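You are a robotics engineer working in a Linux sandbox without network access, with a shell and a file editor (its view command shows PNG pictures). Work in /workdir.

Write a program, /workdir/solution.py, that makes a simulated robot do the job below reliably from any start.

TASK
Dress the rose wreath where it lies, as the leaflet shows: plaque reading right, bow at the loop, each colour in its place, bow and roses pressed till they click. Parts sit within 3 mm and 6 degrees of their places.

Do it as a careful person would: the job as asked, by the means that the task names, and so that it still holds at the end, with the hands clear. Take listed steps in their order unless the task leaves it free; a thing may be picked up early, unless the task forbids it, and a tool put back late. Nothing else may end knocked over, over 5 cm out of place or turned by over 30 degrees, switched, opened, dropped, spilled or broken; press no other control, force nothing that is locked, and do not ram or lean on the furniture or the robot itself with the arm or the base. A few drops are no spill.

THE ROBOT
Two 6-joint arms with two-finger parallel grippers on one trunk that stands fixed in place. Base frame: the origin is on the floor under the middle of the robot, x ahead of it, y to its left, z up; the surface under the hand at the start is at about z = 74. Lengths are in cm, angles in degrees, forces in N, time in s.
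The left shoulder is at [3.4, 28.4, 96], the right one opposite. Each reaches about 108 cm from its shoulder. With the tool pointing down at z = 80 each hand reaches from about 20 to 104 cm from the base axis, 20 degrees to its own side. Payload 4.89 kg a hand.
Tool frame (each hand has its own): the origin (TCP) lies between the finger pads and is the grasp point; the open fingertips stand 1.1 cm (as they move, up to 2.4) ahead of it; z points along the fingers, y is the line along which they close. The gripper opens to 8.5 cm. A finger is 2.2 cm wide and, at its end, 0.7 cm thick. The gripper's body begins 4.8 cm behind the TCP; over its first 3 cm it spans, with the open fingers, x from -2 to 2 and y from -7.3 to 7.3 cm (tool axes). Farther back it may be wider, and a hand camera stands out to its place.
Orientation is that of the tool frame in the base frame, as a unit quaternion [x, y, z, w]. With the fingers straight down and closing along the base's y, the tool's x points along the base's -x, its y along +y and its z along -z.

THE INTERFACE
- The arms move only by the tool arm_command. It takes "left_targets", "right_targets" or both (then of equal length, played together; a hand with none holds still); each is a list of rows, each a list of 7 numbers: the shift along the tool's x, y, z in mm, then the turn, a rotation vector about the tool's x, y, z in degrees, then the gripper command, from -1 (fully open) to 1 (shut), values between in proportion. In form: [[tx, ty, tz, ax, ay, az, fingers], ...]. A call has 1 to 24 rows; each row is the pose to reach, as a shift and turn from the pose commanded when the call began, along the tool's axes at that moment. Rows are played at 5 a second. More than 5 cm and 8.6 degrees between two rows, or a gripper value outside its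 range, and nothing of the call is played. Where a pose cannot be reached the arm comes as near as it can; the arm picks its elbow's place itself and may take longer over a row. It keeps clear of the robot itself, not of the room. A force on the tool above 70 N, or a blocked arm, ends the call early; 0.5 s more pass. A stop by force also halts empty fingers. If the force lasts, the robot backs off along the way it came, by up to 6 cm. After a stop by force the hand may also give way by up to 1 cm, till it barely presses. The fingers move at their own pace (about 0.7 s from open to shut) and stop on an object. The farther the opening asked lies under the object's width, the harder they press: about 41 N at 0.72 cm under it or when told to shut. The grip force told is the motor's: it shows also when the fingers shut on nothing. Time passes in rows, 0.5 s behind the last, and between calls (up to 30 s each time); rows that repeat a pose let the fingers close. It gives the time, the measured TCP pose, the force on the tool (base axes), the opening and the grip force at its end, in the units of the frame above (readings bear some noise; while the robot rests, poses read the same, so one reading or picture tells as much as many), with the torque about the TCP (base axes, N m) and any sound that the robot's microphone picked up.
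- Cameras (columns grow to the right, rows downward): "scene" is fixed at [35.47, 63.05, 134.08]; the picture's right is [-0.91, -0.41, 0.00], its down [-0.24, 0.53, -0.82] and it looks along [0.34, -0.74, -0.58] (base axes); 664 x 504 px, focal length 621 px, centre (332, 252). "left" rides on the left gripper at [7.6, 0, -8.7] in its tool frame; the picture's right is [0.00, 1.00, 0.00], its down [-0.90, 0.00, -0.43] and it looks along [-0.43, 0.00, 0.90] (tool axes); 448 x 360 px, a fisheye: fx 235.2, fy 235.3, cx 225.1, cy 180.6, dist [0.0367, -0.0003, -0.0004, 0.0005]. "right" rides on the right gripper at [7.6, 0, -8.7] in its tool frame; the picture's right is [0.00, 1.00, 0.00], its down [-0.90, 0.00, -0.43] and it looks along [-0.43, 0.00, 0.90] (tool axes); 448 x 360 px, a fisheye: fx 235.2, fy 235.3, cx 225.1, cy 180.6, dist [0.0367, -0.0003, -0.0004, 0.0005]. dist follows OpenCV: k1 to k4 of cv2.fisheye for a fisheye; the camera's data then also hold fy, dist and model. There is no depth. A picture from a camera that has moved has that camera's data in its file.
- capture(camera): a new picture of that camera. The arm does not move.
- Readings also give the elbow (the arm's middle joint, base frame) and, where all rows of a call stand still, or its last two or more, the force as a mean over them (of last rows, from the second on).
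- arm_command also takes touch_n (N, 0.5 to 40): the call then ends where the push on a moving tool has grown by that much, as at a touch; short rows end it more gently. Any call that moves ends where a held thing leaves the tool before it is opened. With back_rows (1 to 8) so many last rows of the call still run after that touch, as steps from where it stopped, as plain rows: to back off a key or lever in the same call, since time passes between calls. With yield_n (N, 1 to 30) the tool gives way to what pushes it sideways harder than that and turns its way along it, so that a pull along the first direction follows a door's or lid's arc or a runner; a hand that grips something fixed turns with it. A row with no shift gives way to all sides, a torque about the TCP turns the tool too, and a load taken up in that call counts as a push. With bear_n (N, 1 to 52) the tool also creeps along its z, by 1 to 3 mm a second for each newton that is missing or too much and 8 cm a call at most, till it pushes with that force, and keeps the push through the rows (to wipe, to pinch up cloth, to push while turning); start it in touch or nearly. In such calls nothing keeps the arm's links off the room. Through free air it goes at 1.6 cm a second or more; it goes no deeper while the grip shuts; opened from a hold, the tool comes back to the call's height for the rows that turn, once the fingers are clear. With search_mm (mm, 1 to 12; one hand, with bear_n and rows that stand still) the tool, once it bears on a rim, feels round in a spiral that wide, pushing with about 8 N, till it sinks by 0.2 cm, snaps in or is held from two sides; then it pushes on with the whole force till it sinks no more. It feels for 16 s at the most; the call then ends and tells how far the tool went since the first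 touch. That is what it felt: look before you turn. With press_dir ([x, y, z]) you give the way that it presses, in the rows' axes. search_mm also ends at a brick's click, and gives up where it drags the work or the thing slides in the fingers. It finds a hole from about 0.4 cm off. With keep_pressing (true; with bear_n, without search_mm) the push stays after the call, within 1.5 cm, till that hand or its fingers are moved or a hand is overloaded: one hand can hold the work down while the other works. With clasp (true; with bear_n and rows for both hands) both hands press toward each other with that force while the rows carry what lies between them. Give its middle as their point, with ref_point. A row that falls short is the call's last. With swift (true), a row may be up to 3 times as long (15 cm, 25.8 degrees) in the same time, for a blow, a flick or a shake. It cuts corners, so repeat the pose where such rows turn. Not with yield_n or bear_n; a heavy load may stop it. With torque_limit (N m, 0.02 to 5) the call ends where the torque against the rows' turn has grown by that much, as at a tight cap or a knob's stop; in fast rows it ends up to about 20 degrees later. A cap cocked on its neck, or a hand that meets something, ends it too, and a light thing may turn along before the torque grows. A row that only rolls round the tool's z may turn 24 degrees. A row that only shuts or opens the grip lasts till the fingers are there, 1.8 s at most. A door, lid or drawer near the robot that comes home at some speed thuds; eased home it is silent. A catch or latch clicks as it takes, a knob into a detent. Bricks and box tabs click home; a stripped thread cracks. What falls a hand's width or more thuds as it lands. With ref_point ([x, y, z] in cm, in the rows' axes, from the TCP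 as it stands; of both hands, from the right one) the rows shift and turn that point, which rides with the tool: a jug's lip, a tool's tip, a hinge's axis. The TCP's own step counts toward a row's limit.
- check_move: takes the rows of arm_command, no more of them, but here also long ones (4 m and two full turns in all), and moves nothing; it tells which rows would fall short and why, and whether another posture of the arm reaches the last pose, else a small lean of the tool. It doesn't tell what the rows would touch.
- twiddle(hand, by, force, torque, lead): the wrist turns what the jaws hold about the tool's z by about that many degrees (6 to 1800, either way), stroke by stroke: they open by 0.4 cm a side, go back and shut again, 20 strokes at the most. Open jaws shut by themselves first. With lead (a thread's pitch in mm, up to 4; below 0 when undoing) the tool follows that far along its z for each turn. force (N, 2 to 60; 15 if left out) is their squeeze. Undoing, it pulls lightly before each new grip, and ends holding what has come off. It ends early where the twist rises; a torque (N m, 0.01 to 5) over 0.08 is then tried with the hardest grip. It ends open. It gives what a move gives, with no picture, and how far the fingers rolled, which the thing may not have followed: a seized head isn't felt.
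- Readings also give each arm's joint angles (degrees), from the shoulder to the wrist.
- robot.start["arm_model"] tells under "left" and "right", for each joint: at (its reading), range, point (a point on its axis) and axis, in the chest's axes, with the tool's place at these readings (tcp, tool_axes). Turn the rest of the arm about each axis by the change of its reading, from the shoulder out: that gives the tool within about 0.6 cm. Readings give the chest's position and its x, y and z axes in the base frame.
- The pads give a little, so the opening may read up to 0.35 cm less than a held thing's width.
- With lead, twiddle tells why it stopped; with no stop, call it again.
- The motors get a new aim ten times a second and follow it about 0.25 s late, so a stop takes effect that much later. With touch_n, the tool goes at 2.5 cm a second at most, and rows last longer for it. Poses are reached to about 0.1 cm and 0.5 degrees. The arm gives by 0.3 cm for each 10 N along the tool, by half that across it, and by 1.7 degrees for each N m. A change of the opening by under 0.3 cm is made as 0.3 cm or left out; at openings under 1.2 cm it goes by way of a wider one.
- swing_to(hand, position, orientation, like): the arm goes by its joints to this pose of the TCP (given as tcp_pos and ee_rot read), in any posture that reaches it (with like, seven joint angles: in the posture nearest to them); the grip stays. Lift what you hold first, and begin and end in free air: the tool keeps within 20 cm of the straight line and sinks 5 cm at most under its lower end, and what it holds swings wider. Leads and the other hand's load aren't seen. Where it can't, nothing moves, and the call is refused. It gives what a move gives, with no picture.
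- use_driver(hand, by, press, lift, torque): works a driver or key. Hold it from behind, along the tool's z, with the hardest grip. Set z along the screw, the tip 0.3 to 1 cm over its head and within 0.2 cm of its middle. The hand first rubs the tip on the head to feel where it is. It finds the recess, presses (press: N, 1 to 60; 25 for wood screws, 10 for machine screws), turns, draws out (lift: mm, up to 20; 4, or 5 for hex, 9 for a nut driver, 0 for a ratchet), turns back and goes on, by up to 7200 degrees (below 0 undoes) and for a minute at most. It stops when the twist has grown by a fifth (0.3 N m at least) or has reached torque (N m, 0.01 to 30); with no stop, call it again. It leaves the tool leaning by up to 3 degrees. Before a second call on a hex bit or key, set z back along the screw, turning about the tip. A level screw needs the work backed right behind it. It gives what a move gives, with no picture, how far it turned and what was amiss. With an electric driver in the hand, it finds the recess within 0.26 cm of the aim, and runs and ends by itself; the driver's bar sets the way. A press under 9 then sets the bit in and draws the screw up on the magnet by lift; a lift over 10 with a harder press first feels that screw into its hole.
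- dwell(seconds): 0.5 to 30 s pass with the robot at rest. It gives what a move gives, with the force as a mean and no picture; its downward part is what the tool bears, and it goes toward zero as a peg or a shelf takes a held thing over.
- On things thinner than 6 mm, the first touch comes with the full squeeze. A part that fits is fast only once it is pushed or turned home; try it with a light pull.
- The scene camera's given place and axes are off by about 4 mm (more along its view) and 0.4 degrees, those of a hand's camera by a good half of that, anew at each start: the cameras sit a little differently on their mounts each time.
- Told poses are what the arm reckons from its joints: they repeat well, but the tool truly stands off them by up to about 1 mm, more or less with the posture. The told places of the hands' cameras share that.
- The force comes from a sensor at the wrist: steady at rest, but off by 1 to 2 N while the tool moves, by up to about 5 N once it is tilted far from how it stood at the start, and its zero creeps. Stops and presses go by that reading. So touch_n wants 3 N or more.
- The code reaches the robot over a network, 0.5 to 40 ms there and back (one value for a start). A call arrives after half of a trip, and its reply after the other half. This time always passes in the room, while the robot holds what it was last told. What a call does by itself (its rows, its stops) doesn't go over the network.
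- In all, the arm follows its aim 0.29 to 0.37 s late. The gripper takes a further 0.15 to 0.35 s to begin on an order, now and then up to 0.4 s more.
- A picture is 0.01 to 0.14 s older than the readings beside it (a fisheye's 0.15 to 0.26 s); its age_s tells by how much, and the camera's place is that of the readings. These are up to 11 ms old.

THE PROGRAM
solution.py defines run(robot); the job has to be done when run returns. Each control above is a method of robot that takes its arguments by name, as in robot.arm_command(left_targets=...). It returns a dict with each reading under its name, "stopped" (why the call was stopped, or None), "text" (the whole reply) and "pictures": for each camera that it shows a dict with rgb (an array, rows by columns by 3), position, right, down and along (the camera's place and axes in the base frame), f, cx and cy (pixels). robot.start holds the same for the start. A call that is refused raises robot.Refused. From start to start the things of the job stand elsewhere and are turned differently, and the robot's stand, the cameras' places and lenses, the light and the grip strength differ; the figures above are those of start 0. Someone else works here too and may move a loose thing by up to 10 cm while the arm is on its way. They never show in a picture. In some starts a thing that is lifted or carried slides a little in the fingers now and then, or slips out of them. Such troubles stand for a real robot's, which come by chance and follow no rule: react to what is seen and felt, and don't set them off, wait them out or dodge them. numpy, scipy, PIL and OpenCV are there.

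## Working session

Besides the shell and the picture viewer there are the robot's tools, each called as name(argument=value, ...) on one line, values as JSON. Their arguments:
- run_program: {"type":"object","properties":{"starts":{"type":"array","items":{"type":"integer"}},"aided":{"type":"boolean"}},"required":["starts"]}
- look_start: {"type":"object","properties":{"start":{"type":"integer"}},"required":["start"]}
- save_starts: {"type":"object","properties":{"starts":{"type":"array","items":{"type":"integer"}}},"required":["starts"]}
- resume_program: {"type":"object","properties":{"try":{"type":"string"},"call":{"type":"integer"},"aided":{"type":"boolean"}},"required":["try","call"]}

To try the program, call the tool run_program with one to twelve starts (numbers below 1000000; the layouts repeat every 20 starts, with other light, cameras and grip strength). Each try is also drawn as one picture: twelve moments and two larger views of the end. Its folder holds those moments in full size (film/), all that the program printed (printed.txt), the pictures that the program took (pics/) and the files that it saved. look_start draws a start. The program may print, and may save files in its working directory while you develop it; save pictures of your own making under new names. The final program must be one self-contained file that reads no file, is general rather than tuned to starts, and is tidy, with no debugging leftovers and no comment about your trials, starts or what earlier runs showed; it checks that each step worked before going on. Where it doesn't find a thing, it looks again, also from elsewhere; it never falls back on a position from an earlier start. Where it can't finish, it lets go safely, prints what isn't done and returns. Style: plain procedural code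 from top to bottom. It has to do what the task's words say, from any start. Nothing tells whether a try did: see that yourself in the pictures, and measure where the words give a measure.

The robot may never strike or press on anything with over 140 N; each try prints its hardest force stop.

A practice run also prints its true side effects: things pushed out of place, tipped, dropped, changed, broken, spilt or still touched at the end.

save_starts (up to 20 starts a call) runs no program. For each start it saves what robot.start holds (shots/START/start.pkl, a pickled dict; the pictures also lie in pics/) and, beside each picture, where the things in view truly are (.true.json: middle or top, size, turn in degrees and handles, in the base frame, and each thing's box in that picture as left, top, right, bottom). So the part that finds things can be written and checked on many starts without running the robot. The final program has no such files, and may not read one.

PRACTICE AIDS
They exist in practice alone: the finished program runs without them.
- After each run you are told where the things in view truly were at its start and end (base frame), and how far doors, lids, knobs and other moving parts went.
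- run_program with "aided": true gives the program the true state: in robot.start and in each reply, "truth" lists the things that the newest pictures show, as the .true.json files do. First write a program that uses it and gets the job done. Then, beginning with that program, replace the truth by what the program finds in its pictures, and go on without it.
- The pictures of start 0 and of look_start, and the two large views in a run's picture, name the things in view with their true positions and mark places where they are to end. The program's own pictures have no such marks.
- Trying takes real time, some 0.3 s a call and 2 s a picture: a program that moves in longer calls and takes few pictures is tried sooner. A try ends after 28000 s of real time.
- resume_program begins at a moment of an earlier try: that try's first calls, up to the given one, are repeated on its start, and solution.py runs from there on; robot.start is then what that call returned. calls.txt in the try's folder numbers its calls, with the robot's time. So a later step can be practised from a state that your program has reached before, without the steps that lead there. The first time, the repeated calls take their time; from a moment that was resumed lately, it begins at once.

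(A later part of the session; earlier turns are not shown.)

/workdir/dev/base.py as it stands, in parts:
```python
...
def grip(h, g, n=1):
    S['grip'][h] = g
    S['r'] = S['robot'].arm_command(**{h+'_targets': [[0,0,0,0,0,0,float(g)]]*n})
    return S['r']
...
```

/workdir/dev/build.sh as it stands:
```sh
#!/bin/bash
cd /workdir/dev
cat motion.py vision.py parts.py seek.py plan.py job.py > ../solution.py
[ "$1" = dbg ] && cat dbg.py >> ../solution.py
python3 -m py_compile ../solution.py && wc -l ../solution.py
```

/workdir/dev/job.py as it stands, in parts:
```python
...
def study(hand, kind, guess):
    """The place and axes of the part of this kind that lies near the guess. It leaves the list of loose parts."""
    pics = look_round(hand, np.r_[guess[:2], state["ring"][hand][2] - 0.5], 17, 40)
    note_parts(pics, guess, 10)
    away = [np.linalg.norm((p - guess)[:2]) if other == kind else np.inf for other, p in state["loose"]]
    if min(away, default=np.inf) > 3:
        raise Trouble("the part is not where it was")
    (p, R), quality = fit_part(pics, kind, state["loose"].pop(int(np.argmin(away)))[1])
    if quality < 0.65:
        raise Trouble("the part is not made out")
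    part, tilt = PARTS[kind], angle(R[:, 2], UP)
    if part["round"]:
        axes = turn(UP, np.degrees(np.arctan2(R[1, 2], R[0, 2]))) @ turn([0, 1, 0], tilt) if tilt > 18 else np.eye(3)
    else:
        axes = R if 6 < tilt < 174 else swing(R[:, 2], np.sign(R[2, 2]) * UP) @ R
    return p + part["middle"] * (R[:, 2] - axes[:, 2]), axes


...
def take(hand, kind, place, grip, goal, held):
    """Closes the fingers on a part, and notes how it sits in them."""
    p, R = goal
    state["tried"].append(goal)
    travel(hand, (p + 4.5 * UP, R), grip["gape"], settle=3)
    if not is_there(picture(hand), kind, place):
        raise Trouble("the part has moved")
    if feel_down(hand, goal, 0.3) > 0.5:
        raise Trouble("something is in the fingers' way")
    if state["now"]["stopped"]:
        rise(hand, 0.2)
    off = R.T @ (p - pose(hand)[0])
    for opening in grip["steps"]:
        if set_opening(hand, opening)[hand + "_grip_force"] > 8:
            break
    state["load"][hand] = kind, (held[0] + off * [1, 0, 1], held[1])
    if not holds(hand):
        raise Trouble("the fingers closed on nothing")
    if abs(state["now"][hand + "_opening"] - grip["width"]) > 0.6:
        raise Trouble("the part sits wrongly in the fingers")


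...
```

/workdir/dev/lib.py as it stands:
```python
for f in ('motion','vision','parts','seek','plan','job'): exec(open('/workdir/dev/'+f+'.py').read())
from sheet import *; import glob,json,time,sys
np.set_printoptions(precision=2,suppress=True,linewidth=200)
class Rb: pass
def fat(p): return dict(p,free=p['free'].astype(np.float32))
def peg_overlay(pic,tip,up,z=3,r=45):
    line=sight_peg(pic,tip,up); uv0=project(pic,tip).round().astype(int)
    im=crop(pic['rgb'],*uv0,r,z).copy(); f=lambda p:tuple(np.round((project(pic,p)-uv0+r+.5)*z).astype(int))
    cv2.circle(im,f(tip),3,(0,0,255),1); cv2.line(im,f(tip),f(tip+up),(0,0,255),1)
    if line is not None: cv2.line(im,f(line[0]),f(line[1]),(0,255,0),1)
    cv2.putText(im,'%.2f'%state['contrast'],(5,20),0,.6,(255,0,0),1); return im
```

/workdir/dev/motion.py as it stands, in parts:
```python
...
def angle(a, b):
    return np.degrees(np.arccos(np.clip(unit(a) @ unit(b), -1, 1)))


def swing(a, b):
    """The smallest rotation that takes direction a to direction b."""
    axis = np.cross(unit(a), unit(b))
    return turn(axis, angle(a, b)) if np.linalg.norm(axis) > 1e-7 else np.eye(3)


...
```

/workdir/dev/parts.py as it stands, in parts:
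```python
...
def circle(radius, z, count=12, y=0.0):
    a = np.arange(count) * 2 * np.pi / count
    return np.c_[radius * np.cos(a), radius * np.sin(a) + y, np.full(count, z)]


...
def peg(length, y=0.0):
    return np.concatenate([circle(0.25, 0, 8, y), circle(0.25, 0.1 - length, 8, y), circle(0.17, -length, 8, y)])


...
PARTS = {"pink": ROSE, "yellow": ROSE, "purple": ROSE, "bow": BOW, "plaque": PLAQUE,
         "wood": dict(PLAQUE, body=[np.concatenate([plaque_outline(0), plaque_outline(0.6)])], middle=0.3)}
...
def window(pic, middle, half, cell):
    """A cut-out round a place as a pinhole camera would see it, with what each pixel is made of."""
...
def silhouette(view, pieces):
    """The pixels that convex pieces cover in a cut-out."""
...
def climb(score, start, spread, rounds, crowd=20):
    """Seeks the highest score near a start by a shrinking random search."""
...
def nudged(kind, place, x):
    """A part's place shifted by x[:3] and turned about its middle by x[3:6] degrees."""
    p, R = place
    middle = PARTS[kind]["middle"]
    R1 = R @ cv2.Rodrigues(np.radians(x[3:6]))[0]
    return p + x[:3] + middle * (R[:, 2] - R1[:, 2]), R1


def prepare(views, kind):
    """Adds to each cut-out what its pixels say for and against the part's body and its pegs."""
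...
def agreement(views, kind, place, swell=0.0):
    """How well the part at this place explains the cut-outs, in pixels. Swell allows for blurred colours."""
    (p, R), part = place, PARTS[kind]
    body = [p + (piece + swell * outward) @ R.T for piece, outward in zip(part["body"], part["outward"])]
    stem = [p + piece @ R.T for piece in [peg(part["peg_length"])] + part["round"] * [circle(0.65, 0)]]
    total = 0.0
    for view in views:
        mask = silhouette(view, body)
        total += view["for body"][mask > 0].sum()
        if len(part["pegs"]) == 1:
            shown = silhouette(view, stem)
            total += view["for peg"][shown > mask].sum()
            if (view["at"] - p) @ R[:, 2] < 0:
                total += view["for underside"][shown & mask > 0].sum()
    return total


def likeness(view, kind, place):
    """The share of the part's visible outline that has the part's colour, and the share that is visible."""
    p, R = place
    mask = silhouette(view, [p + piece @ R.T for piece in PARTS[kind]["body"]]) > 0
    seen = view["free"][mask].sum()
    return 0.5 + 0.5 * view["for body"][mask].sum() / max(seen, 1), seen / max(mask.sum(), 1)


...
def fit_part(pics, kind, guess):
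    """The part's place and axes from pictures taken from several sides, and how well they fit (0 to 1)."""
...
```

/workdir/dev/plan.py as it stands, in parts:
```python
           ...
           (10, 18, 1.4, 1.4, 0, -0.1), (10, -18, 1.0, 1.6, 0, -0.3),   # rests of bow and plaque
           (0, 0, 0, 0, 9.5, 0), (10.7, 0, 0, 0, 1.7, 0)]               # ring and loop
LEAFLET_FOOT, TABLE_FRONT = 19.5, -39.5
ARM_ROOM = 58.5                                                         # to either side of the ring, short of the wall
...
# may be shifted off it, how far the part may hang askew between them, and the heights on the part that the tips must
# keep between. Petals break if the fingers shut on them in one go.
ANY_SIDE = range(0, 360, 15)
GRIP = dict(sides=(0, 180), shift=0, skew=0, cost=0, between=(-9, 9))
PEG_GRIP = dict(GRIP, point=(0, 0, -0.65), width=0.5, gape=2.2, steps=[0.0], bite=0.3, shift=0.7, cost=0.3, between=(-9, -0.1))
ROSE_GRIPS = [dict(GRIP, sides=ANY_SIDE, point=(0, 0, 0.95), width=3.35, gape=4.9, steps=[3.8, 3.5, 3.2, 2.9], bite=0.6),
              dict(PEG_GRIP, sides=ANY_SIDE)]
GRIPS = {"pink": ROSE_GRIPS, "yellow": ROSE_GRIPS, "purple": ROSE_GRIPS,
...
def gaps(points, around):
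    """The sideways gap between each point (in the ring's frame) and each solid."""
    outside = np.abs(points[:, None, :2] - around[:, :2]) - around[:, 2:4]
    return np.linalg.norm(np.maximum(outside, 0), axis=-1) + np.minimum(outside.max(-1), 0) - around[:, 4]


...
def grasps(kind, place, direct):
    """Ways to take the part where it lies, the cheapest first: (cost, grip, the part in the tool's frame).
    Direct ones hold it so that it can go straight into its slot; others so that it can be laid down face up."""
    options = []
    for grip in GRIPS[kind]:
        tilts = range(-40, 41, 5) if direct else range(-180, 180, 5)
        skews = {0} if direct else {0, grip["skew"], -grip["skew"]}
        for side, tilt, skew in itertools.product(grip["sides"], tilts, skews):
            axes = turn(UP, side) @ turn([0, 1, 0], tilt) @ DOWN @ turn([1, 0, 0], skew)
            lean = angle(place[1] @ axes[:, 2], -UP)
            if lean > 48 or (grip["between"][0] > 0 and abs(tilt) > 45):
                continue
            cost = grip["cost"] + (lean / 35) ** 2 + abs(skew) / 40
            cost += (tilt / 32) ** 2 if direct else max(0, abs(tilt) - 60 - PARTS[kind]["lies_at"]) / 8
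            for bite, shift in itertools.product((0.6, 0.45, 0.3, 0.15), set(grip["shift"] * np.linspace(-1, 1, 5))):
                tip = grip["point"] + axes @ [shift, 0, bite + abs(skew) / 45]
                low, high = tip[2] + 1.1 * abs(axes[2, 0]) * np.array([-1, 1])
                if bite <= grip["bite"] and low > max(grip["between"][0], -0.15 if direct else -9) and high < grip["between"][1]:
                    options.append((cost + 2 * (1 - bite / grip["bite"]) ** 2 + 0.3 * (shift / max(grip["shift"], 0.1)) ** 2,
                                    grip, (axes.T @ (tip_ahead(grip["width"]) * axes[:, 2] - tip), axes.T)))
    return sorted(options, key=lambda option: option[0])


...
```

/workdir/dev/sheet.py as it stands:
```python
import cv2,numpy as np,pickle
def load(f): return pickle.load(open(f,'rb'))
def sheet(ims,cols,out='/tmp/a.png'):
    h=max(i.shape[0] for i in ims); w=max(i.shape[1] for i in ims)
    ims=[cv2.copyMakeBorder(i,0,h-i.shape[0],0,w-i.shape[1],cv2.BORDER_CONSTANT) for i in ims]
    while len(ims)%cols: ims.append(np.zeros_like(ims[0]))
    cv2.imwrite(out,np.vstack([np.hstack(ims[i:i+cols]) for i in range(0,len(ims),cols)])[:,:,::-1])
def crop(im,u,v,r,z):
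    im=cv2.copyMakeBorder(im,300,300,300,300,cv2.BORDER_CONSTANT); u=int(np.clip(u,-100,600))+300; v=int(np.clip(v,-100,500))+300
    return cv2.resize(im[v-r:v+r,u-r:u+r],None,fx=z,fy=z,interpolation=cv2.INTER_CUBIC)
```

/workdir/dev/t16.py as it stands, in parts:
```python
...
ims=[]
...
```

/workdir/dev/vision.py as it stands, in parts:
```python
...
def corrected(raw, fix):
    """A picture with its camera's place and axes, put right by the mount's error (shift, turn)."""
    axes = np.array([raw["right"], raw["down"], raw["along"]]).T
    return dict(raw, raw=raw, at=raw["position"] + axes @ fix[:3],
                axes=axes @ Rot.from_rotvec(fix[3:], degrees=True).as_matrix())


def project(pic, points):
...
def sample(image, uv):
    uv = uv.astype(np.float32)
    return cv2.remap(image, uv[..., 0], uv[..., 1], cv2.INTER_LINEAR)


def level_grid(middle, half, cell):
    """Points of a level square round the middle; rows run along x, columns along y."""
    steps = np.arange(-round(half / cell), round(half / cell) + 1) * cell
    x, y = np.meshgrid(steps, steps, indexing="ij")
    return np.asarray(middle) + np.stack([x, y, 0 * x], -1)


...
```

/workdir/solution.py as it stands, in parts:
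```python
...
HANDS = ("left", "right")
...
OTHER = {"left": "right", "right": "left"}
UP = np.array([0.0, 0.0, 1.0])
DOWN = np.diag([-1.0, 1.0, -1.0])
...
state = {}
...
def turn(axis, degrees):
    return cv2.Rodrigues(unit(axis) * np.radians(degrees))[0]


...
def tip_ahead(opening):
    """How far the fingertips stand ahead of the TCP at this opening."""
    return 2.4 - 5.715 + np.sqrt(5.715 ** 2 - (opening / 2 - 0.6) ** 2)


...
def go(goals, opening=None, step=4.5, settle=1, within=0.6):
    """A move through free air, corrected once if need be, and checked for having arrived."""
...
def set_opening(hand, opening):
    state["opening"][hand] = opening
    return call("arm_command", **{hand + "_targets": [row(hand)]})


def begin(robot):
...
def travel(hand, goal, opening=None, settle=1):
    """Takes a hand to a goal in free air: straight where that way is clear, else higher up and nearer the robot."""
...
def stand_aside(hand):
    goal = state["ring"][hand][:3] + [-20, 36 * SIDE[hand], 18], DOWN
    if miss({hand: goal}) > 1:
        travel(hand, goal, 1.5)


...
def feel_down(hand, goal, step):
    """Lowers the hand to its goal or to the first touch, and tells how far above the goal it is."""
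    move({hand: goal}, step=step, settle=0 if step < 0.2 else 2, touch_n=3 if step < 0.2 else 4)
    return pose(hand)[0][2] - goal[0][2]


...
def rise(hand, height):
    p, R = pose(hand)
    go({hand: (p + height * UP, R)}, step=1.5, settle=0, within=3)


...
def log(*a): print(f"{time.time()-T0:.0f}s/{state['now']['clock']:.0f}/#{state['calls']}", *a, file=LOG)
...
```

```bash
cd /workdir/dev
cat > e8.py <<'E'
def run(robot):
    begin(robot)
    T = [t for t in robot.start['truth'] if 'rose' in t['name'] and t['tilt'] < 5]
    C = np.array([t for t in robot.start['truth'] if 'ring' in t['name']][0]['centre']) + [-1.4, 0, .7]
    state['ring'] = {h: np.r_[C, 0] for h in HANDS}
    T.sort(key=lambda t: -t['centre'][2])
    for n, t in enumerate(T[:4]):
        c = np.array(t['centre']); hand = 'left' if c[1] > C[1] else 'right'
        stand_aside(OTHER[hand])
        p = c + (0.55 - 0.6 + tip_ahead(3.35)) * UP
        travel(hand, (p + 4.5 * UP, turn(UP, -35) @ DOWN), 4.9, settle=3)
        feel_down(hand, (p, turn(UP, -35) @ DOWN), 0.3)
        for yaw in range(-35, 36, 14):
            go({hand: (p, turn(UP, yaw) @ DOWN)}, {hand: 4.4}, settle=2)
            for _ in range(3):
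                state['heard'] = ''; out = []
                for w in (3.6, 3.3, 3.0):
                    r = set_opening(hand, w)
                    out.append(f"{r[hand+'_opening']:.2f}/{r[hand+'_grip_force']:.0f}" + ('STOP' if r['stopped'] else ''))
                log('SEQ', n, yaw, ' '.join(out), state['heard'])
                set_opening(hand, 4.4)
        rise(hand, 5)
E
./build.sh dbg; cat e8.py >> ../solution.py
```

```text
1374 ../solution.py
```

run_program(starts=[0,13,41,20], aided=true)

```text
start 0: the program ran to its end; ended at 458 s after 328 calls; force stops 0; side effects: none; picture: runs/015_start0/film.png
truly, at the start (base frame, cm): welcome plaque middle [85.9, -19.5, 75.8], turned -90.0 degrees; pink wreath rose middle [66.4, -23.3, 76.2], turned -170.0 degrees; yellow wreath rose middle [61.8, 14.0, 75.4], turned 144.0 degrees; purple wreath rose middle [80.0, 20.7, 75.8], turned 163.0 degrees; pink wreath rose middle [76.4, 13.5, 76.5], turned -90.0 degrees; yellow wreath rose middle [79.6, -23.2, 75.8], turned -63.0 degrees; purple wreath rose middle [63.4, -15.7, 75.4], turned 130.0 degrees; pink wreath rose middle [64.3, 26.3, 76.2], turned 50.0 degrees; yellow wreath rose middle [79.7, -16.6, 76.2], turned 127.0 degrees; card bow middle [84.9, 16.5, 76.2], turned -90.0 degrees; wreath ring middle [77.3, -1.5, 75.5], turned -90.0 degrees; wreath project board middle [78.9, -1.5, 75.0], turned -90.0 degrees
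truly, at the end (base frame, cm): welcome plaque middle [85.9, -19.5, 75.8], turned -90.0 degrees; pink wreath rose middle [66.4, -23.3, 76.2], turned -173.0 degrees; yellow wreath rose middle [61.8, 14.0, 75.4], turned 144.0 degrees; purple wreath rose middle [80.0, 20.7, 75.8], turned 163.0 degrees; pink wreath rose middle [76.3, 13.5, 76.5], turned -91.0 degrees; yellow wreath rose middle [79.6, -23.2, 75.8], turned -63.0 degrees; purple wreath rose middle [63.4, -15.7, 75.4], turned 130.0 degrees; pink wreath rose middle [64.2, 26.3, 76.2], turned 51.0 degrees; yellow wreath rose middle [79.7, -16.7, 76.2], turned 127.0 degrees; card bow middle [84.9, 16.5, 76.2], turned -90.0 degrees; wreath ring middle [77.3, -1.5, 75.5], turned -90.0 degrees; wreath project board middle [78.9, -1.5, 75.0], turned -90.0 degrees; wreath leaflet middle [106.1, -7.2, 87.3], turned -89.0 degrees

start 13: the program ran to its end; ended at 505 s after 326 calls; force stops 0; side effects: none; picture: runs/015_start13/film.png
truly, at the start (base frame, cm): welcome plaque middle [80.9, -9.5, 75.8], turned -90.0 degrees; pink wreath rose middle [55.1, -10.2, 75.4], turned -117.0 degrees; yellow wreath rose middle [57.6, 14.5, 75.4], turned -111.0 degrees; purple wreath rose middle [71.4, 29.5, 76.5], turned -90.0 degrees; pink wreath rose middle [71.4, 23.5, 76.5], turned -90.0 degrees; yellow wreath rose middle [71.4, -12.5, 76.5], turned -90.0 degrees; purple wreath rose middle [56.0, 0.5, 75.4], turned -47.0 degrees; pink wreath rose middle [55.2, 31.0, 75.4], turned 117.0 degrees; yellow wreath rose middle [71.4, -6.5, 76.5], turned -90.0 degrees; card bow middle [79.9, 26.5, 76.2], turned -90.0 degrees; wreath ring middle [72.3, 8.5, 75.5], turned -90.0 degrees; wreath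 project board middle [73.9, 8.5, 75.0], turned -90.0 degrees
truly, at the end (base frame, cm): welcome plaque middle [80.9, -9.5, 75.8], turned -90.0 degrees; pink wreath rose middle [55.1, -10.2, 75.4], turned -117.0 degrees; yellow wreath rose middle [57.6, 14.5, 75.4], turned -111.0 degrees; purple wreath rose middle [71.4, 29.5, 76.5], turned -90.0 degrees; pink wreath rose middle [71.4, 23.5, 76.5], turned -90.0 degrees; yellow wreath rose middle [71.4, -12.4, 76.5], turned -91.0 degrees; purple wreath rose middle [56.0, 0.5, 75.4], turned -47.0 degrees; pink wreath rose middle [55.2, 31.0, 75.4], turned 117.0 degrees; yellow wreath rose middle [71.4, -6.4, 76.5], turned -90.0 degrees; card bow middle [79.9, 26.5, 76.2], turned -90.0 degrees; wreath ring middle [72.3, 8.5, 75.5], turned -90.0 degrees; wreath project board middle [73.9, 8.5, 75.0], turned -90.0 degrees; wreath leaflet middle [101.3, 7.1, 87.3], turned -91.0 degrees

start 41: the program ran to its end; ended at 469 s after 326 calls; force stops 0; side effects: none; picture: runs/015_start41/film.png
truly, at the start (base frame, cm): welcome plaque middle [83.4, -21.0, 75.5], turned -19.0 degrees; pink wreath rose middle [65.3, -30.3, 75.8], turned 106.0 degrees; yellow wreath rose middle [64.4, 8.5, 76.5], turned -90.0 degrees; purple wreath rose middle [71.4, 14.5, 76.5], turned -90.0 degrees; pink wreath rose middle [71.4, 8.5, 76.5], turned -90.0 degrees; yellow wreath rose middle [71.4, -27.5, 76.5], turned -90.0 degrees; purple wreath rose middle [57.6, -23.8, 75.4], turned -153.0 degrees; pink wreath rose middle [62.3, 22.4, 76.2], turned 97.0 degrees; yellow wreath rose middle [71.4, -21.5, 76.5], turned -90.0 degrees; card bow middle [77.9, 14.5, 75.9], turned -52.0 degrees; wreath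 ring middle [72.3, -6.5, 75.5], turned -90.0 degrees; wreath project board middle [73.9, -6.5, 75.0], turned -90.0 degrees
truly, at the end (base frame, cm): welcome plaque middle [83.4, -21.0, 75.5], turned -19.0 degrees; pink wreath rose middle [65.3, -30.3, 75.8], turned 106.0 degrees; yellow wreath rose middle [64.4, 8.5, 76.5], turned -89.0 degrees; purple wreath rose middle [71.4, 14.5, 76.5], turned -91.0 degrees; pink wreath rose middle [71.4, 8.5, 76.5], turned -89.0 degrees; yellow wreath rose middle [71.4, -27.4, 76.5], turned -89.0 degrees; purple wreath rose middle [57.6, -23.8, 75.4], turned -153.0 degrees; pink wreath rose middle [62.3, 22.4, 76.2], turned 97.0 degrees; yellow wreath rose middle [71.4, -21.5, 76.5], turned -90.0 degrees; card bow middle [77.9, 14.5, 75.9], turned -52.0 degrees; wreath ring middle [72.3, -6.5, 75.5], turned -90.0 degrees; wreath project board middle [73.9, -6.5, 75.0], turned -90.0 degrees; wreath leaflet middle [100.9, -9.0, 87.3], turned -90.0 degrees

start 20: the program ran to its end; ended at 465 s after 328 calls; force stops 0; side effects: none; picture: runs/015_start20/film.png
truly, at the start (base frame, cm): welcome plaque middle [85.9, -19.5, 75.8], turned -90.0 degrees; pink wreath rose middle [66.4, -23.3, 76.2], turned -170.0 degrees; yellow wreath rose middle [61.8, 14.0, 75.4], turned 144.0 degrees; purple wreath rose middle [80.0, 20.7, 75.8], turned 163.0 degrees; pink wreath rose middle [76.4, 13.5, 76.5], turned -90.0 degrees; yellow wreath rose middle [79.6, -23.2, 75.8], turned -63.0 degrees; purple wreath rose middle [63.4, -15.7, 75.4], turned 130.0 degrees; pink wreath rose middle [64.3, 26.3, 76.2], turned 50.0 degrees; yellow wreath rose middle [79.7, -16.6, 76.2], turned 127.0 degrees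; card bow middle [84.9, 16.5, 76.2], turned -90.0 degrees; wreath ring middle [77.3, -1.5, 75.5], turned -90.0 degrees; wreath project board middle [78.9, -1.5, 75.0], turned -90.0 degrees
truly, at the end (base frame, cm): welcome plaque middle [85.9, -19.5, 75.8], turned -90.0 degrees; pink wreath rose middle [66.5, -23.3, 76.2], turned -172.0 degrees; yellow wreath rose middle [61.8, 14.0, 75.4], turned 144.0 degrees; purple wreath rose middle [80.0, 20.7, 75.8], turned 163.0 degrees; pink wreath rose middle [76.4, 13.5, 76.5], turned -91.0 degrees; yellow wreath rose middle [79.6, -23.2, 75.8], turned -63.0 degrees; purple wreath rose middle [63.4, -15.7, 75.4], turned 130.0 degrees; pink wreath rose middle [64.3, 26.2, 76.2], turned 50.0 degrees; yellow wreath rose middle [79.7, -16.6, 76.2], turned 129.0 degrees; card bow middle [84.9, 16.5, 76.2], turned -90.0 degrees; wreath ring middle [77.3, -1.5, 75.5], turned -90.0 degrees; wreath project board middle [78.9, -1.5, 75.0], turned -90.0 degrees; wreath leaflet middle [106.1, -7.2, 87.3], turned -89.0 degrees
```

```bash
cd /workdir/runs; for s in 0 13 41 20; do echo == $s; grep SEQ 015_start$s/log.txt | cut -d' ' -f3- | awk '{ if ($0 ~ /STOP|crack|\/[23][0-9]|\/1[5-9]/) print "  !!", $0; a[$1]=a[$1] " " $5; if ($3+0>3.62) s3++; if ($4+0>3.32 && $4 ~ /\/0/) s4++ } END {for (k in a) print k, a[k]; print "short", s3, s4}' | sed 's/ 3\./ ./g'; done
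```

```text
== 0
0  .31/10 .31/11 .31/11 .28/11 .28/9 .28/10 .31/9 .28/11 .28/11 .28/11 .28/10 .28/11 .28/11 .28/11 .28/11 .31/10 .31/10 .28/10
1  .24/7 .20/9 .24/6 .31/11 .31/11 .31/11 .24/7 .24/9 .24/5 .31/11 .31/10 .31/10 .24/10 .24/8 .24/6 .31/11 .31/11 .31/10
2  .31/11 .31/11 .31/11 .28/10 .28/10 .28/8 .31/9 .31/11 .31/10 .24/7 .24/9 .24/5 .31/11 .31/11 .31/11 .24/6 .24/9 .24/6
3  .24/9 .24/8 .24/8 .31/10 .31/11 .31/10 .24/6 .20/9 .24/6 .31/12 .31/11 .31/11 .24/8 .20/8 .24/5 .31/12 .31/11 .31/10
short 30 12
== 13
0  .27/12 .33/12 .33/13 .27/9 .27/10 .27/11 .27/12 .27/12 .33/9 .27/11 .33/9 .27/11 .27/10 .27/9 .27/10 .33/12 .33/12 .33/12
1  .27/12 .33/12 .33/12 .27/8 .27/9 .27/10 .27/9 .27/11 .27/9 .27/11 .27/11 .27/8 .27/9 .27/10 .27/11 .27/12 .27/12 .33/12
2  .27/14 .33/12 .27/12 .27/8 .27/11 .27/10 .27/12 .27/11 .27/9 .27/12 .27/12 .27/11 .27/10 .27/9 .27/10 .27/11 .27/12 .27/12
3  .33/12 .33/11 .33/12 .27/9 .27/8 .27/11 .27/11 .27/11 .27/9 .27/12 .27/11 .27/8 .27/9 .27/8 .27/8 .33/12 .33/12 .33/12
short 13 11
== 41
0  .31/8 .31/8 .31/9 .27/8 .27/6 .27/6 .31/8 .31/5 .27/8 .31/6 .31/8 .31/8 .27/6 .27/5 .27/5 .31/8 .31/8 .31/8
1  .31/8 .31/8 .31/8 .27/6 .27/6 .27/6 .31/8 .31/9 .31/9 .31/8 .31/9 .31/6 .27/8 .27/6 .27/6 .31/9 .31/9 .31/9
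2  .31/8 .31/8 .31/9 .27/8 .31/6 .27/6 .31/8 .31/6 .31/8 .31/8 .31/9 .31/8 .27/5 .27/6 .27/6 .31/9 .31/8 .31/9
3  .31/8 .31/8 .31/9 .27/6 .27/6 .27/6 .31/8 .31/6 .27/9 .31/9 .31/8 .31/8 .27/6 .27/6 .27/6 .31/8 .31/9 .31/8
short 1 5
== 20
0  .31/8 .31/8 .31/8 .29/7 .29/6 .29/6 .31/8 .31/8 .31/8 .29/8 .29/8 .29/8 .29/8 .29/8 .29/8 .31/8 .31/8 .31/8
1  .24/4 .24/6 .24/6 .31/8 .31/8 .31/8 .24/6 .19/11 .24/4 .31/8 .31/8 .31/8 .24/6 .24/6 .24/6 .31/8 .31/8 .31/8
2  .31/8 .31/8 .31/8 .29/5 .29/5 .29/5 .31/9 .31/8 .31/8 .24/6 .24/6 .24/5 .31/9 .31/8 .31/8 .24/4 .24/6 .24/6
3  .29/4 .29/6 .29/6 .31/8 .31/8 .31/8 .24/4 .24/5 .24/6 .31/8 .31/8 .31/8 .24/6 .24/5 .24/5 .31/8 .31/8 .31/8
short 12 8
```

```bash
cd /workdir/dev
cat t16.py; cat > t23.py <<'E'
exec(open('lib.py').read())
d=load('../runs/011_start2/0520_part.pkl'); pics=[fat(p) for p in d['pics']]; ims=[]
for p in pics:
    v=window(p,d['place'][0]+.9*d['place'][1][:,2],3,0.06); prepare([v],'purple')
    ims.append(cv2.resize(v['rgb'],None,fx=3,fy=3,interpolation=cv2.INTER_CUBIC)); print(likeness(v,'purple',d['place']))
d=load('../runs/011_start2/0220_over.pkl'); C=d['ring']['left'][:3]
raw=json.load(open('../runs/011_start2/pics/006_left.json')); raw={k:np.array(v) if isinstance(v,list) else v for k,v in raw.items()}
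rgb=cv2.imread('../runs/011_start2/pics/006_left.png')[:,:,::-1]
g=level_grid(C,12,0.04)[::-1,::-1]; im=sample(np.ascontiguousarray(rgb),project(corrected(raw,np.zeros(6)),g))
for k in range(0,601,50): cv2.line(im,(k,0),(k,8),(255,0,0)); cv2.line(im,(0,k),(8,k),(255,0,0))
sheet([np.vstack([np.hstack(ims[:2]),np.hstack([ims[2],ims[2]*0])]),im],2)
E
python3 t23.py
```

```text
exec(open('lib.py').read())
ims=[]
for f in ('0309','0332','0353','0472','0495','0518','0543'):
    x=load(f'../runs/009_start0/{f}_part.pkl'); kind=x['kind']; p,R=x['place']
    for pic in x['pics']:
        v=window(fat(pic),p+R[:,2]*.5,3,0.025); im=v['rgb'].copy()
        cs,_=cv2.findContours(silhouette(v,[p+q@R.T for q in PARTS[kind]['body']+[peg(1)]]),cv2.RETR_EXTERNAL,cv2.CHAIN_APPROX_NONE); cv2.drawContours(im,cs,-1,(0,255,0),1)
        cv2.putText(im,f,(5,20),0,.6,(255,0,0),1); ims.append(im)
sheet(ims,6)
(np.float32(0.5896188), np.float64(1.0))
(np.float32(0.57688445), np.float64(1.0))
(np.float32(0.66274494), np.float64(1.0))
```

View /tmp/a.png

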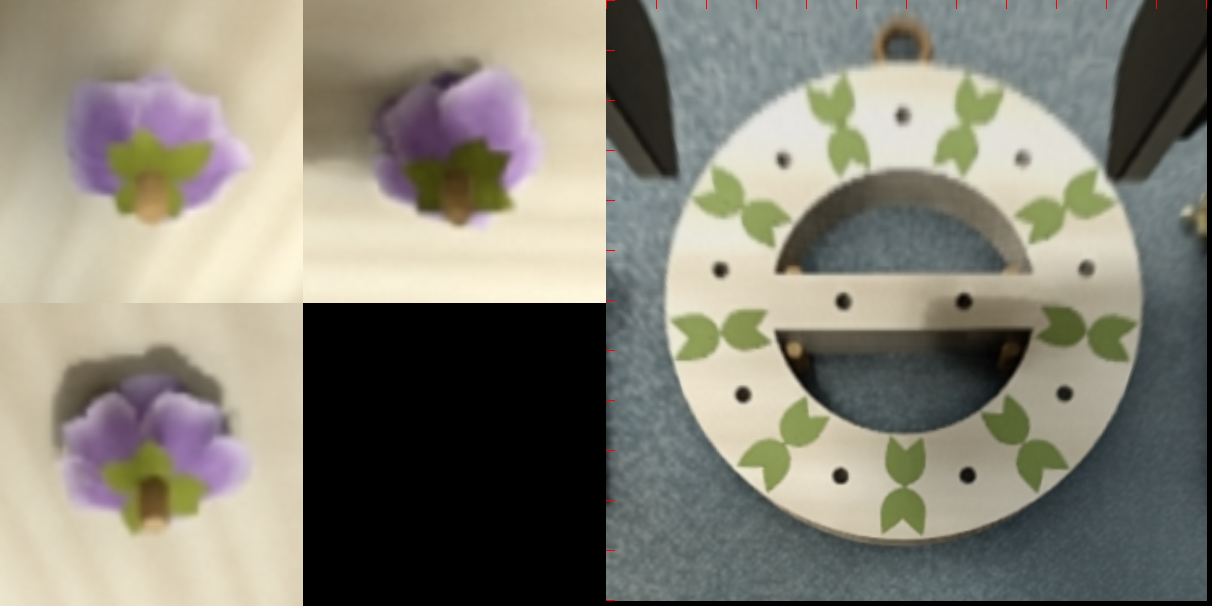

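```bash
cd /workdir/runs; for s in 1 2 5; do echo == $s; grep -e ' held' -e ring_now -e ' feel' -e pressed -e snap -e ' top ' -e '== done' 011_start$s/log.txt | python3 -c "
import sys,re
o=''
for l in sys.stdin:
    w=l.split(); k=w[1]
    if k=='held': o+=' H'+(re.search(r'err (\[.*?\])',l)[1].replace(' ',',') if 'err' in l else 'none')
    elif k=='ring_now': o+=' R'+','.join(x for x in re.findall(r'-?[\d.]+',l.split('ring_now')[1]))
    elif k=='feel': o+=' f'+w[2]
    elif k=='pressed': o+=' p'+w[2]+':'+w[4][1:]
    elif k=='heard': o+=' SNAP'
    elif k=='top': o+=' top'+w[2]
    elif k=='==': print(re.sub(',+',',',o), '->', w[-1]); o=''
" | cut -c1-260; done
```

```text
== 1
 f0.49 p3:8.66 top0.09 f0.33 p3:8.61 top-0.05 H[,0.05,-0.08,0.08] R0.,0.03,0.,0.03 f0.08 p8:8.55 f0.37 p6:9.18 top-0.03 -> [0]
 H[0.04,0.1,0.11] R-0.09,0.03,-0.,-0.02 f0.94 SNAP p8:8.98 -> 1]
 H[-0.03,0.,0.07] R-0.,-0.03,-0.,0.04 f0.15 SNAP p8:8.91 -> 4]
 H[0.1,0.01,0.01] R-0.06,0.11,-0.,-0. f0.14 SNAP p8:8.86 -> 2]
 H[0.01,0.01,0.11] R0.12,0.11,0.,0.02 f0.17 p8:8.73 SNAP f0.47 top0.07 -> 3]
 H[-0.08,-0.06,0.03] R-0.,0.12,-0.,-0.06 f0.12 SNAP p8:8.74 -> 5]
 H[0.02,0.03,0.18] R-0.04,-0.17,0.,-0.38 f0.22 SNAP p8:8.89 -> 7]
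 H[,0.07,-0.06,-0.05] R0.1,-0.08,-0.,-0.14 f0.13 SNAP p8:8.74 -> 6]
 H[0.03,0.03,0.13] R0.07,-0.19,-0.,-0.03 f0.18 SNAP p8:9.01 -> 9]
 H[,0.,0.08,-0.01] R0.1,-0.06,-0.,0.01 f0.06 SNAP p8:8.79 -> 8]
== 2
 f0.45 p3:8.62 top0.05 f0.37 p3:8.59 top-0.03 f0.28 -> []
 H[-0.1,-0.04,0.14] R0.02,0.02,0.,0.01 f1.05 p8:8.42 H[0.01,0.01,0.1,] R-0.03,0.05,-0.,-0. f0.09 p8:8.72 f0.38 p6:9.21 top-0.01 -> [0]
 H[-0.04,0.12,0.06] R-0.17,0.09,-0.,-0.08 f0.25 SNAP p8:9.06 -> 1]
 H[-0.07,0.05,0.08] R-0.07,-0.,0.,0.03 SNAP f0.45 top0.05 -> 4]
 H[-0.03,-0.1,0.09] R0.08,0.12,-0.,0.07 f0.91 SNAP p8:8.80 -> 3]
 H[-0.06,0.08,0.05] R-0.08,0.13,-0.,0.23 f0.04 p8:8.81 SNAP f0.45 top0.05 -> 2]
 H[-0.06,-0.03,0.15] R-0.11,0.04,-0.,0.24 f0.18 SNAP p8:8.85 -> 7]
 H[,0.11,-0.12,0.07] R0.06,0.2,0.,0.15 f0.30 p8:8.83 f0.52 SNAP p10:0.39 top-0.00 -> 5]
 H[-0.1,-0.06,0.04] R0.05,0.06,0.,0.2 f0.15 SNAP p8:8.56 -> 6]
 H[-0.01,-0.11,0.12] R0.08,0.2,0.,0.12 f0.22 SNAP p8:8.85 -> 8]
== 5
 f0.43 p3:8.60 top0.03 f0.46 p3:8.66 top0.06 H[-0.05,0.05,-0.,] R0.03,-0.02,0.,0.01 f0.90 p8:8.50 H[,0.02,0.04,-0.,] R-0.,-0.01,0.,0.04 f0.03 p8:7.74 f0.41 p6:9.27 top0.01 -> [0]
 f0.19 -> [0]
 H[0.03,0.03,0.19] R-0.07,0.01,0.,-0. f0.29 SNAP p8:8.56 -> 1]
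 H[0.05,0.06,0.17] R-0.02,-0.07,-0.,0.11 f0.28 SNAP p8:8.95 -> 4]
 H[0.05,0.06,0.02] R-0.01,0.13,0.,0.13 f-0.05 SNAP p8:8.90 -> 2]
 H[0.01,0.09,0.06] R0.17,0.03,0.,0.11 f0.30 SNAP p8:8.79 -> 3]
 H[0.,0.1,0.09] R-0.03,-0.03,0.,0.07 f0.25 SNAP p8:8.65 -> 7]
 H[0.01,0.16,0.13] R0.08,0.16,-0.,0.04 f0.01 p8:8.89 SNAP f0.45 top0.05 -> 5]
 H[,0.07,-0.05,-0.04] R0.07,-0.11,-0.,0.06 f0.05 SNAP p8:8.94 -> 6]
 H[-0.04,0.1,0.14] R0.13,-0.06,0.,0. f0.24 SNAP p8:8.83 -> 9]
 H[0.03,0.1,0.02] R0.15,0.08,-0.,0.01 f0.09 SNAP p8:8.81 -> 8]
```

```bash
cd /workdir/dev; python3 - <<'E'
import re
def sub(f, a, b, n=1):
    s = open(f).read(); assert s.count(a) >= 1, (f, a); open(f, 'w').write(s.replace(a, b) if n == 0 else s.replace(a, b, n))
# rose grip
sub('plan.py', '''ROSE_GRIPS = [dict(GRIP, sides=ANY_SIDE, point=(0, 0, 0.95), width=3.35, gape=4.9, steps=[3.8, 3.5, 3.2, 2.9], bite=0.6),
''', '''ROSE_GRIPS = [dict(GRIP, sides=ANY_SIDE, point=(0, 0, 0.95), width=3.3, gape=4.5, steps=[3.6, 3.3, 3.0, 2.7], bite=0.6,
                   shift=0.5, skew=25),
''')
sub('plan.py', "Petals break if the fingers shut on them in one go.", "The fingers must meet a rose's petals at a standstill, or they may break.")
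sub('job.py', '"_grip_force"] > 8:', '"_grip_force"] > 3.5 and opening < grip["width"] - 0.2:')
# ring with its opening
sub('plan.py', '''           (0, 0, 0, 0, 9.5, 0), (10.7, 0, 0, 0, 1.7, 0)]               # ring and loop
''', '''           (0, 0, 0, 0, 9.5, 0), (10.7, 0, 0, 0, 1.7, 0),               # ring and loop
           (0, 0, 1.1, 5.2, 0, 0), (0, 4.3, 1.85, 0, 0.35, 0), (0, -4.3, 1.85, 0, 0.35, 0)]   # bar and dowels
RING_OUTSIDE, RING_INSIDE = 9.5, 5.2
''')
sub('plan.py', '''    return np.linalg.norm(np.maximum(outside, 0), axis=-1) + np.minimum(outside.max(-1), 0) - around[:, 4]
''', '''    reach = np.linalg.norm(np.maximum(outside, 0), axis=-1) + np.minimum(outside.max(-1), 0)
    return np.maximum(reach - around[:, 4], np.where(around[:, 4] == RING_OUTSIDE, RING_INSIDE - reach, -np.inf))
''')
sub('plan.py', "tilts = range(-40, 41, 5) if direct else range(-180, 180, 5)", "tilts = range(-40, 41, 5) if direct else range(-180, 180, 5 if len(grip[\"sides\"]) == 2 else 9)")
sub('plan.py', "itertools.product((0.6, 0.45, 0.3, 0.15), set(grip[\"shift\"] * np.linspace(-1, 1, 5))):", "itertools.product(bites, shifts):")
sub('plan.py', '''        for side, tilt, skew in''', '''        bites = (0.6, 0.45, 0.3, 0.15) if direct else (0.6, 0.3, 0.1, -0.2)
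        shifts = set(grip["shift"] * np.linspace(-1, 1, 5 if len(grip["sides"]) == 2 else 3))
        for side, tilt, skew in''')
# colour match from below
sub('parts.py', '''    seen = view["free"][mask].sum()
    return 0.5 + 0.5 * view["for body"][mask].sum() / max(seen, 1)''', '''    votes = np.maximum(view["for body"], view["for peg"]) if (view["at"] - p) @ R[:, 2] < 0 else view["for body"]
    seen = view["free"][mask].sum()
    return 0.5 + 0.5 * votes[mask].sum() / max(seen, 1)''')
sub('parts.py', "[circle(0.65, 0)]", "[circle(0.8, 0)]")
sub('job.py', '''        axes = turn(UP, np.degrees(np.arctan2(R[1, 2], R[0, 2]))) @ turn([0, 1, 0], tilt) if tilt > 18 else np.eye(3)
''', '''        tilt = tilt if 20 < tilt < 160 else 180 * round(tilt / 180)
        axes = turn(UP, np.degrees(np.arctan2(R[1, 2], R[0, 2])) * (tilt % 180 > 0)) @ turn([0, 1, 0], tilt)
''')
E
sed -n '/^def loose_ones/,$p' plan.py | head -3; cat > t24.py <<'E'
exec(open('lib.py').read())
for f in sorted(glob.glob('../runs/011_start*/*_part.pkl')):
    x=load(f); t=x['truth']
    if not PARTS[x['kind']]['round'] or (t['tilt']>100 and f[-13:-9]>'0600'): continue
    (p,R),q=fit_part([fat(p) for p in x['pics']],x['kind'],x['guess'])
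    print(f[12:-9],x['kind'][:2],f"{angle(R[:,2],UP):.0f}({angle(x['place'][1][:,2],UP):.0f})/{t['tilt']} q{q:.2f}",(p+.9*R[:,2]-(np.array(t['centre'])+.5*(R[:,2] if 30<t['tilt']<150 else UP*np.sign(R[2,2])))),end=' | ')
E
timeout 550 python3 t24.py
```

```text
def loose_ones(kind):
    return [i for i, (other, _) in enumerate(state["loose"]) if other == kind or (kind, other) == ("plaque", "wood")]

start0/0195 pi 1(1)/0 q0.98 [-0.02 -0.03  0.01] | start0/0230 pi 14(14)/0 q0.96 [-0.06 -0.03  0.01] | start0/0243 pi 6(6)/0 q0.99 [-0.04 -0.04 -0.07] | start0/0277 pi 10(10)/0 q0.99 [ 0.02 -0.   -0.07] | start0/0310 ye 10(10)/0 q0.90 [ 0.03 -0.04 -0.2 ] | start0/0336 ye 17(17)/0 q0.92 [ 0.09 -0.02 -0.24] | start0/0375 ye 52(53)/51 q0.95 [-0.05 -0.09 -0.03] | start0/0412 ye 52(52)/51 q0.92 [ 0.07 -0.05 -0.03] | start0/0444 pu 10(10)/0 q0.96 [-0.01 -0.05 -0.1 ] | start0/0465 pu 9(9)/0 q0.94 [ 0.03 -0.04 -0.12] | start0/0504 pu 56(56)/51 q0.90 [ 0.13 -0.02  0.02] | start1/0106 pi 2(2)/0 q0.98 [-0.05 -0.03  0.09] | start1/0138 pi 56(56)/51 q0.99 [0.14 0.02 0.09] | start1/0171 pi 8(8)/0 q0.99 [ 0.05 -0.   -0.  ] | start1/0208 ye 8(7)/0 q0.86 [-0.01 -0.08  0.  ] | start1/0242 ye 3(3)/0 q0.87 [-0.06  0.03 -0.01] | start1/0275 ye 4(4)/0 q0.89 [ 0.02 -0.04 -0.03] | start1/0296 ye 8(8)/0 q0.83 [-0.01 -0.07  0.03] | start1/0330 pu 2(2)/0 q0.93 [-0.02  0.01  0.1 ] | start1/0362 pu 7(7)/0 q0.95 [ 0.12 -0.04 -0.08] | start2/0193 pi 2(2)/0 q0.97 [-0.12 -0.08  0.06] | start2/0227 pi 11(11)/0 q0.99 [-0.05 -0.04  0.03] | start2/0238 pi 3(3)/0 q0.99 [ 0.04 -0.12 -0.04] | start2/0271 pi 4(4)/0 q0.97 [-0.06 -0.12 -0.05] | start2/0299 pi 48(47)/51 q0.98 [-0.18  0.05  0.06] | start2/0327 pi 50(50)/51 q0.93 [-0.1  -0.03  0.08] | start2/0362 ye 52(52)/51 q0.96 [-0.13 -0.09  0.08] | start2/0395 ye 52(53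)/51 q0.92 [-0.04 -0.09  0.12] | start2/0433 ye 3(3)/0 q0.89 [-0.09 -0.07 -0.24] | start2/0465 pu 3(3)/0 q0.90 [ 0.01 -0.07  0.03] | start2/0498 pu 1(1)/0 q0.89 [-0.11 -0.04 -0.  ] | start2/0520 pu 162(178)/180 q0.78 [-0.44 -0.01 -0.2 ] | start2/0533 pu 161(178)/180 q0.77 [-0.46 -0.   -0.22] | start2/0546 pu 163(162)/180 q0.78 [-0.42 -0.   -0.21] | start2/0559 pu 160(179)/180 q0.78 [-0.44 -0.01 -0.24] | start2/0572 pu 178(158)/180 q0.82 [-0.16 -0.05 -0.06] | start2/0585 pu 162(164)/180 q0.78 [-0.43 -0.04 -0.22] | start2/0598 pu 160(159)/180 q0.78 [-0.42 -0.   -0.2 ] | start5/0144 pi 1(1)/0 q0.98 [-0.    0.    0.06] | start5/0177 pi 3(3)/0 q0.98 [-0.02 -0.05  0.13] | start5/0210 pi 13(13)/0 q0.99 [ 0.06 -0.02 -0.02] | start5/0242 ye 10(10)/0 q0.88 [ 0.05 -0.01 -0.15] | start5/0275 ye 52(50)/51 q0.90 [ 0.03 -0.02  0.07] | start5/0309 ye 5(5)/0 q0.88 [-0.01 -0.08 -0.01] | start5/0341 pu 1(1)/0 q0.92 [-0.01  0.06  0.06] | start5/0374 pu 3(3)/0 q0.95 [ 0.08 -0.09 -0.02] | 
```

```bash
cd /workdir/dev; cat > t24.py <<'E'
exec(open('lib.py').read()); ims=[]
for f in sorted(glob.glob('../runs/011_start[02]/*_part.pkl')):
    x=load(f); t=x['truth']; kind=x['kind']
    if not PARTS[kind]['round'] or (t['tilt']>100 and f[-13:-9]>'0540') or 30<t['tilt']<150: continue
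    pics=[fat(p) for p in x['pics']]; (p,R),q=fit_part(pics,kind,x['guess'])
    views=[window(pic,p+.9*R[:,2],3.05,.06) for pic in pics]; prepare(views,kind)
    s0,_=climb(lambda x:agreement(views,kind,nudged(kind,(p,R),x),x[6]),np.zeros(7),[.02,.02,.02,1,1,0,.06],8)
    R1=swing(R[:,2],np.sign(R[2,2])*UP)@R; pl=(p+.9*(R[:,2]-R1[:,2]),R1)
    s1,y=climb(lambda x:agreement(views,kind,nudged(kind,pl,x),x[6]),np.zeros(7),[.15,.15,.15,0,0,0,.06],15)
    p1,_=nudged(kind,pl,y); T=np.array(t['centre'])-.4*R1[:,2]
    print(f[12:-9],kind[:2],f"{angle(R[:,2],UP):.0f} ratio {s1/s0:.3f}",pl[0]-T,p1-T,'peg',p-.65*R[:,2]-(T-.65*R1[:,2]))
    if t['tilt']>100:
        for pic in pics:
            v=window(pic,p+R[:,2]*.5,3,0.025); im=v['rgb'].copy()
            for (a,A),col in (((p,R),(0,255,0)),((T,R1),(255,0,0))):
                for pieces in (PARTS[kind]['body'],[peg(1)]):
                    cs,_=cv2.findContours(silhouette(v,[a+q@A.T for q in pieces]),cv2.RETR_EXTERNAL,cv2.CHAIN_APPROX_NONE); cv2.drawContours(im,cs,-1,col,1)
            ims.append(im)
sheet(ims[:3],3)
E
timeout 550 python3 t24.py
```

```text
start0/0195 pi 1 ratio 1.000 [-0.02 -0.03  0.01] [-0.01 -0.06  0.02] peg [ 0.01 -0.03  0.01]
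start0/0230 pi 14 ratio 0.975 [-0.06 -0.03  0.01] [-0.06 -0.01  0.01] peg [-0.33 -0.29  0.06]
start0/0243 pi 6 ratio 0.994 [-0.04 -0.04 -0.07] [-0.05 -0.05 -0.09] peg [-0.2  -0.08 -0.06]
start0/0277 pi 10 ratio 0.986 [ 0.02 -0.   -0.07] [-0.   -0.02 -0.04] peg [ 0.22  0.16 -0.05]
start0/0310 ye 10 ratio 0.981 [ 0.03 -0.04 -0.2 ] [ 0.02 -0.01 -0.15] peg [-0.19  0.12 -0.18]
start0/0336 ye 17 ratio 0.961 [ 0.09 -0.02 -0.24] [ 0.07  0.02 -0.19] peg [-0.3   0.19 -0.17]
start0/0444 pu 10 ratio 0.970 [-0.01 -0.05 -0.1 ] [ 0.03 -0.02 -0.12] peg [-0.26  0.09 -0.07]
start0/0465 pu 9 ratio 0.976 [ 0.03 -0.04 -0.12] [ 0.03  0.01 -0.11] peg [-0.13  0.15 -0.1 ]
start2/0193 pi 2 ratio 1.000 [-0.12 -0.08  0.06] [-0.11 -0.08  0.06] peg [-0.08 -0.08  0.06]
start2/0227 pi 11 ratio 0.982 [-0.05 -0.04  0.03] [-0.09 -0.02  0.05] peg [-0.35  0.01  0.06]
start2/0238 pi 3 ratio 0.999 [ 0.04 -0.12 -0.04] [ 0.05 -0.12 -0.06] peg [-0.01 -0.17 -0.04]
start2/0271 pi 4 ratio 1.001 [-0.06 -0.12 -0.05] [-0.04 -0.13 -0.08] peg [ 0.03 -0.08 -0.05]
start2/0433 ye 3 ratio 0.999 [-0.09 -0.07 -0.24] [-0.07 -0.08 -0.25] peg [-0.07  0.01 -0.24]
start2/0465 pu 3 ratio 1.000 [ 0.01 -0.07  0.03] [-0.01 -0.08  0.05] peg [ 0.08 -0.09  0.03]
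start2/0498 pu 1 ratio 0.998 [-0.11 -0.04 -0.  ] [-0.14 -0.03  0.  ] peg [-0.09 -0.   -0.  ]
start2/0520 pu 162 ratio 0.940 [-0.44 -0.01 -0.2 ] [-0.15  0.02 -0.01] peg [ 0.05  0.06 -0.28]
start2/0533 pu 161 ratio 0.953 [-0.46 -0.   -0.22] [-0.17  0.01 -0.02] peg [ 0.04  0.04 -0.3 ]
```

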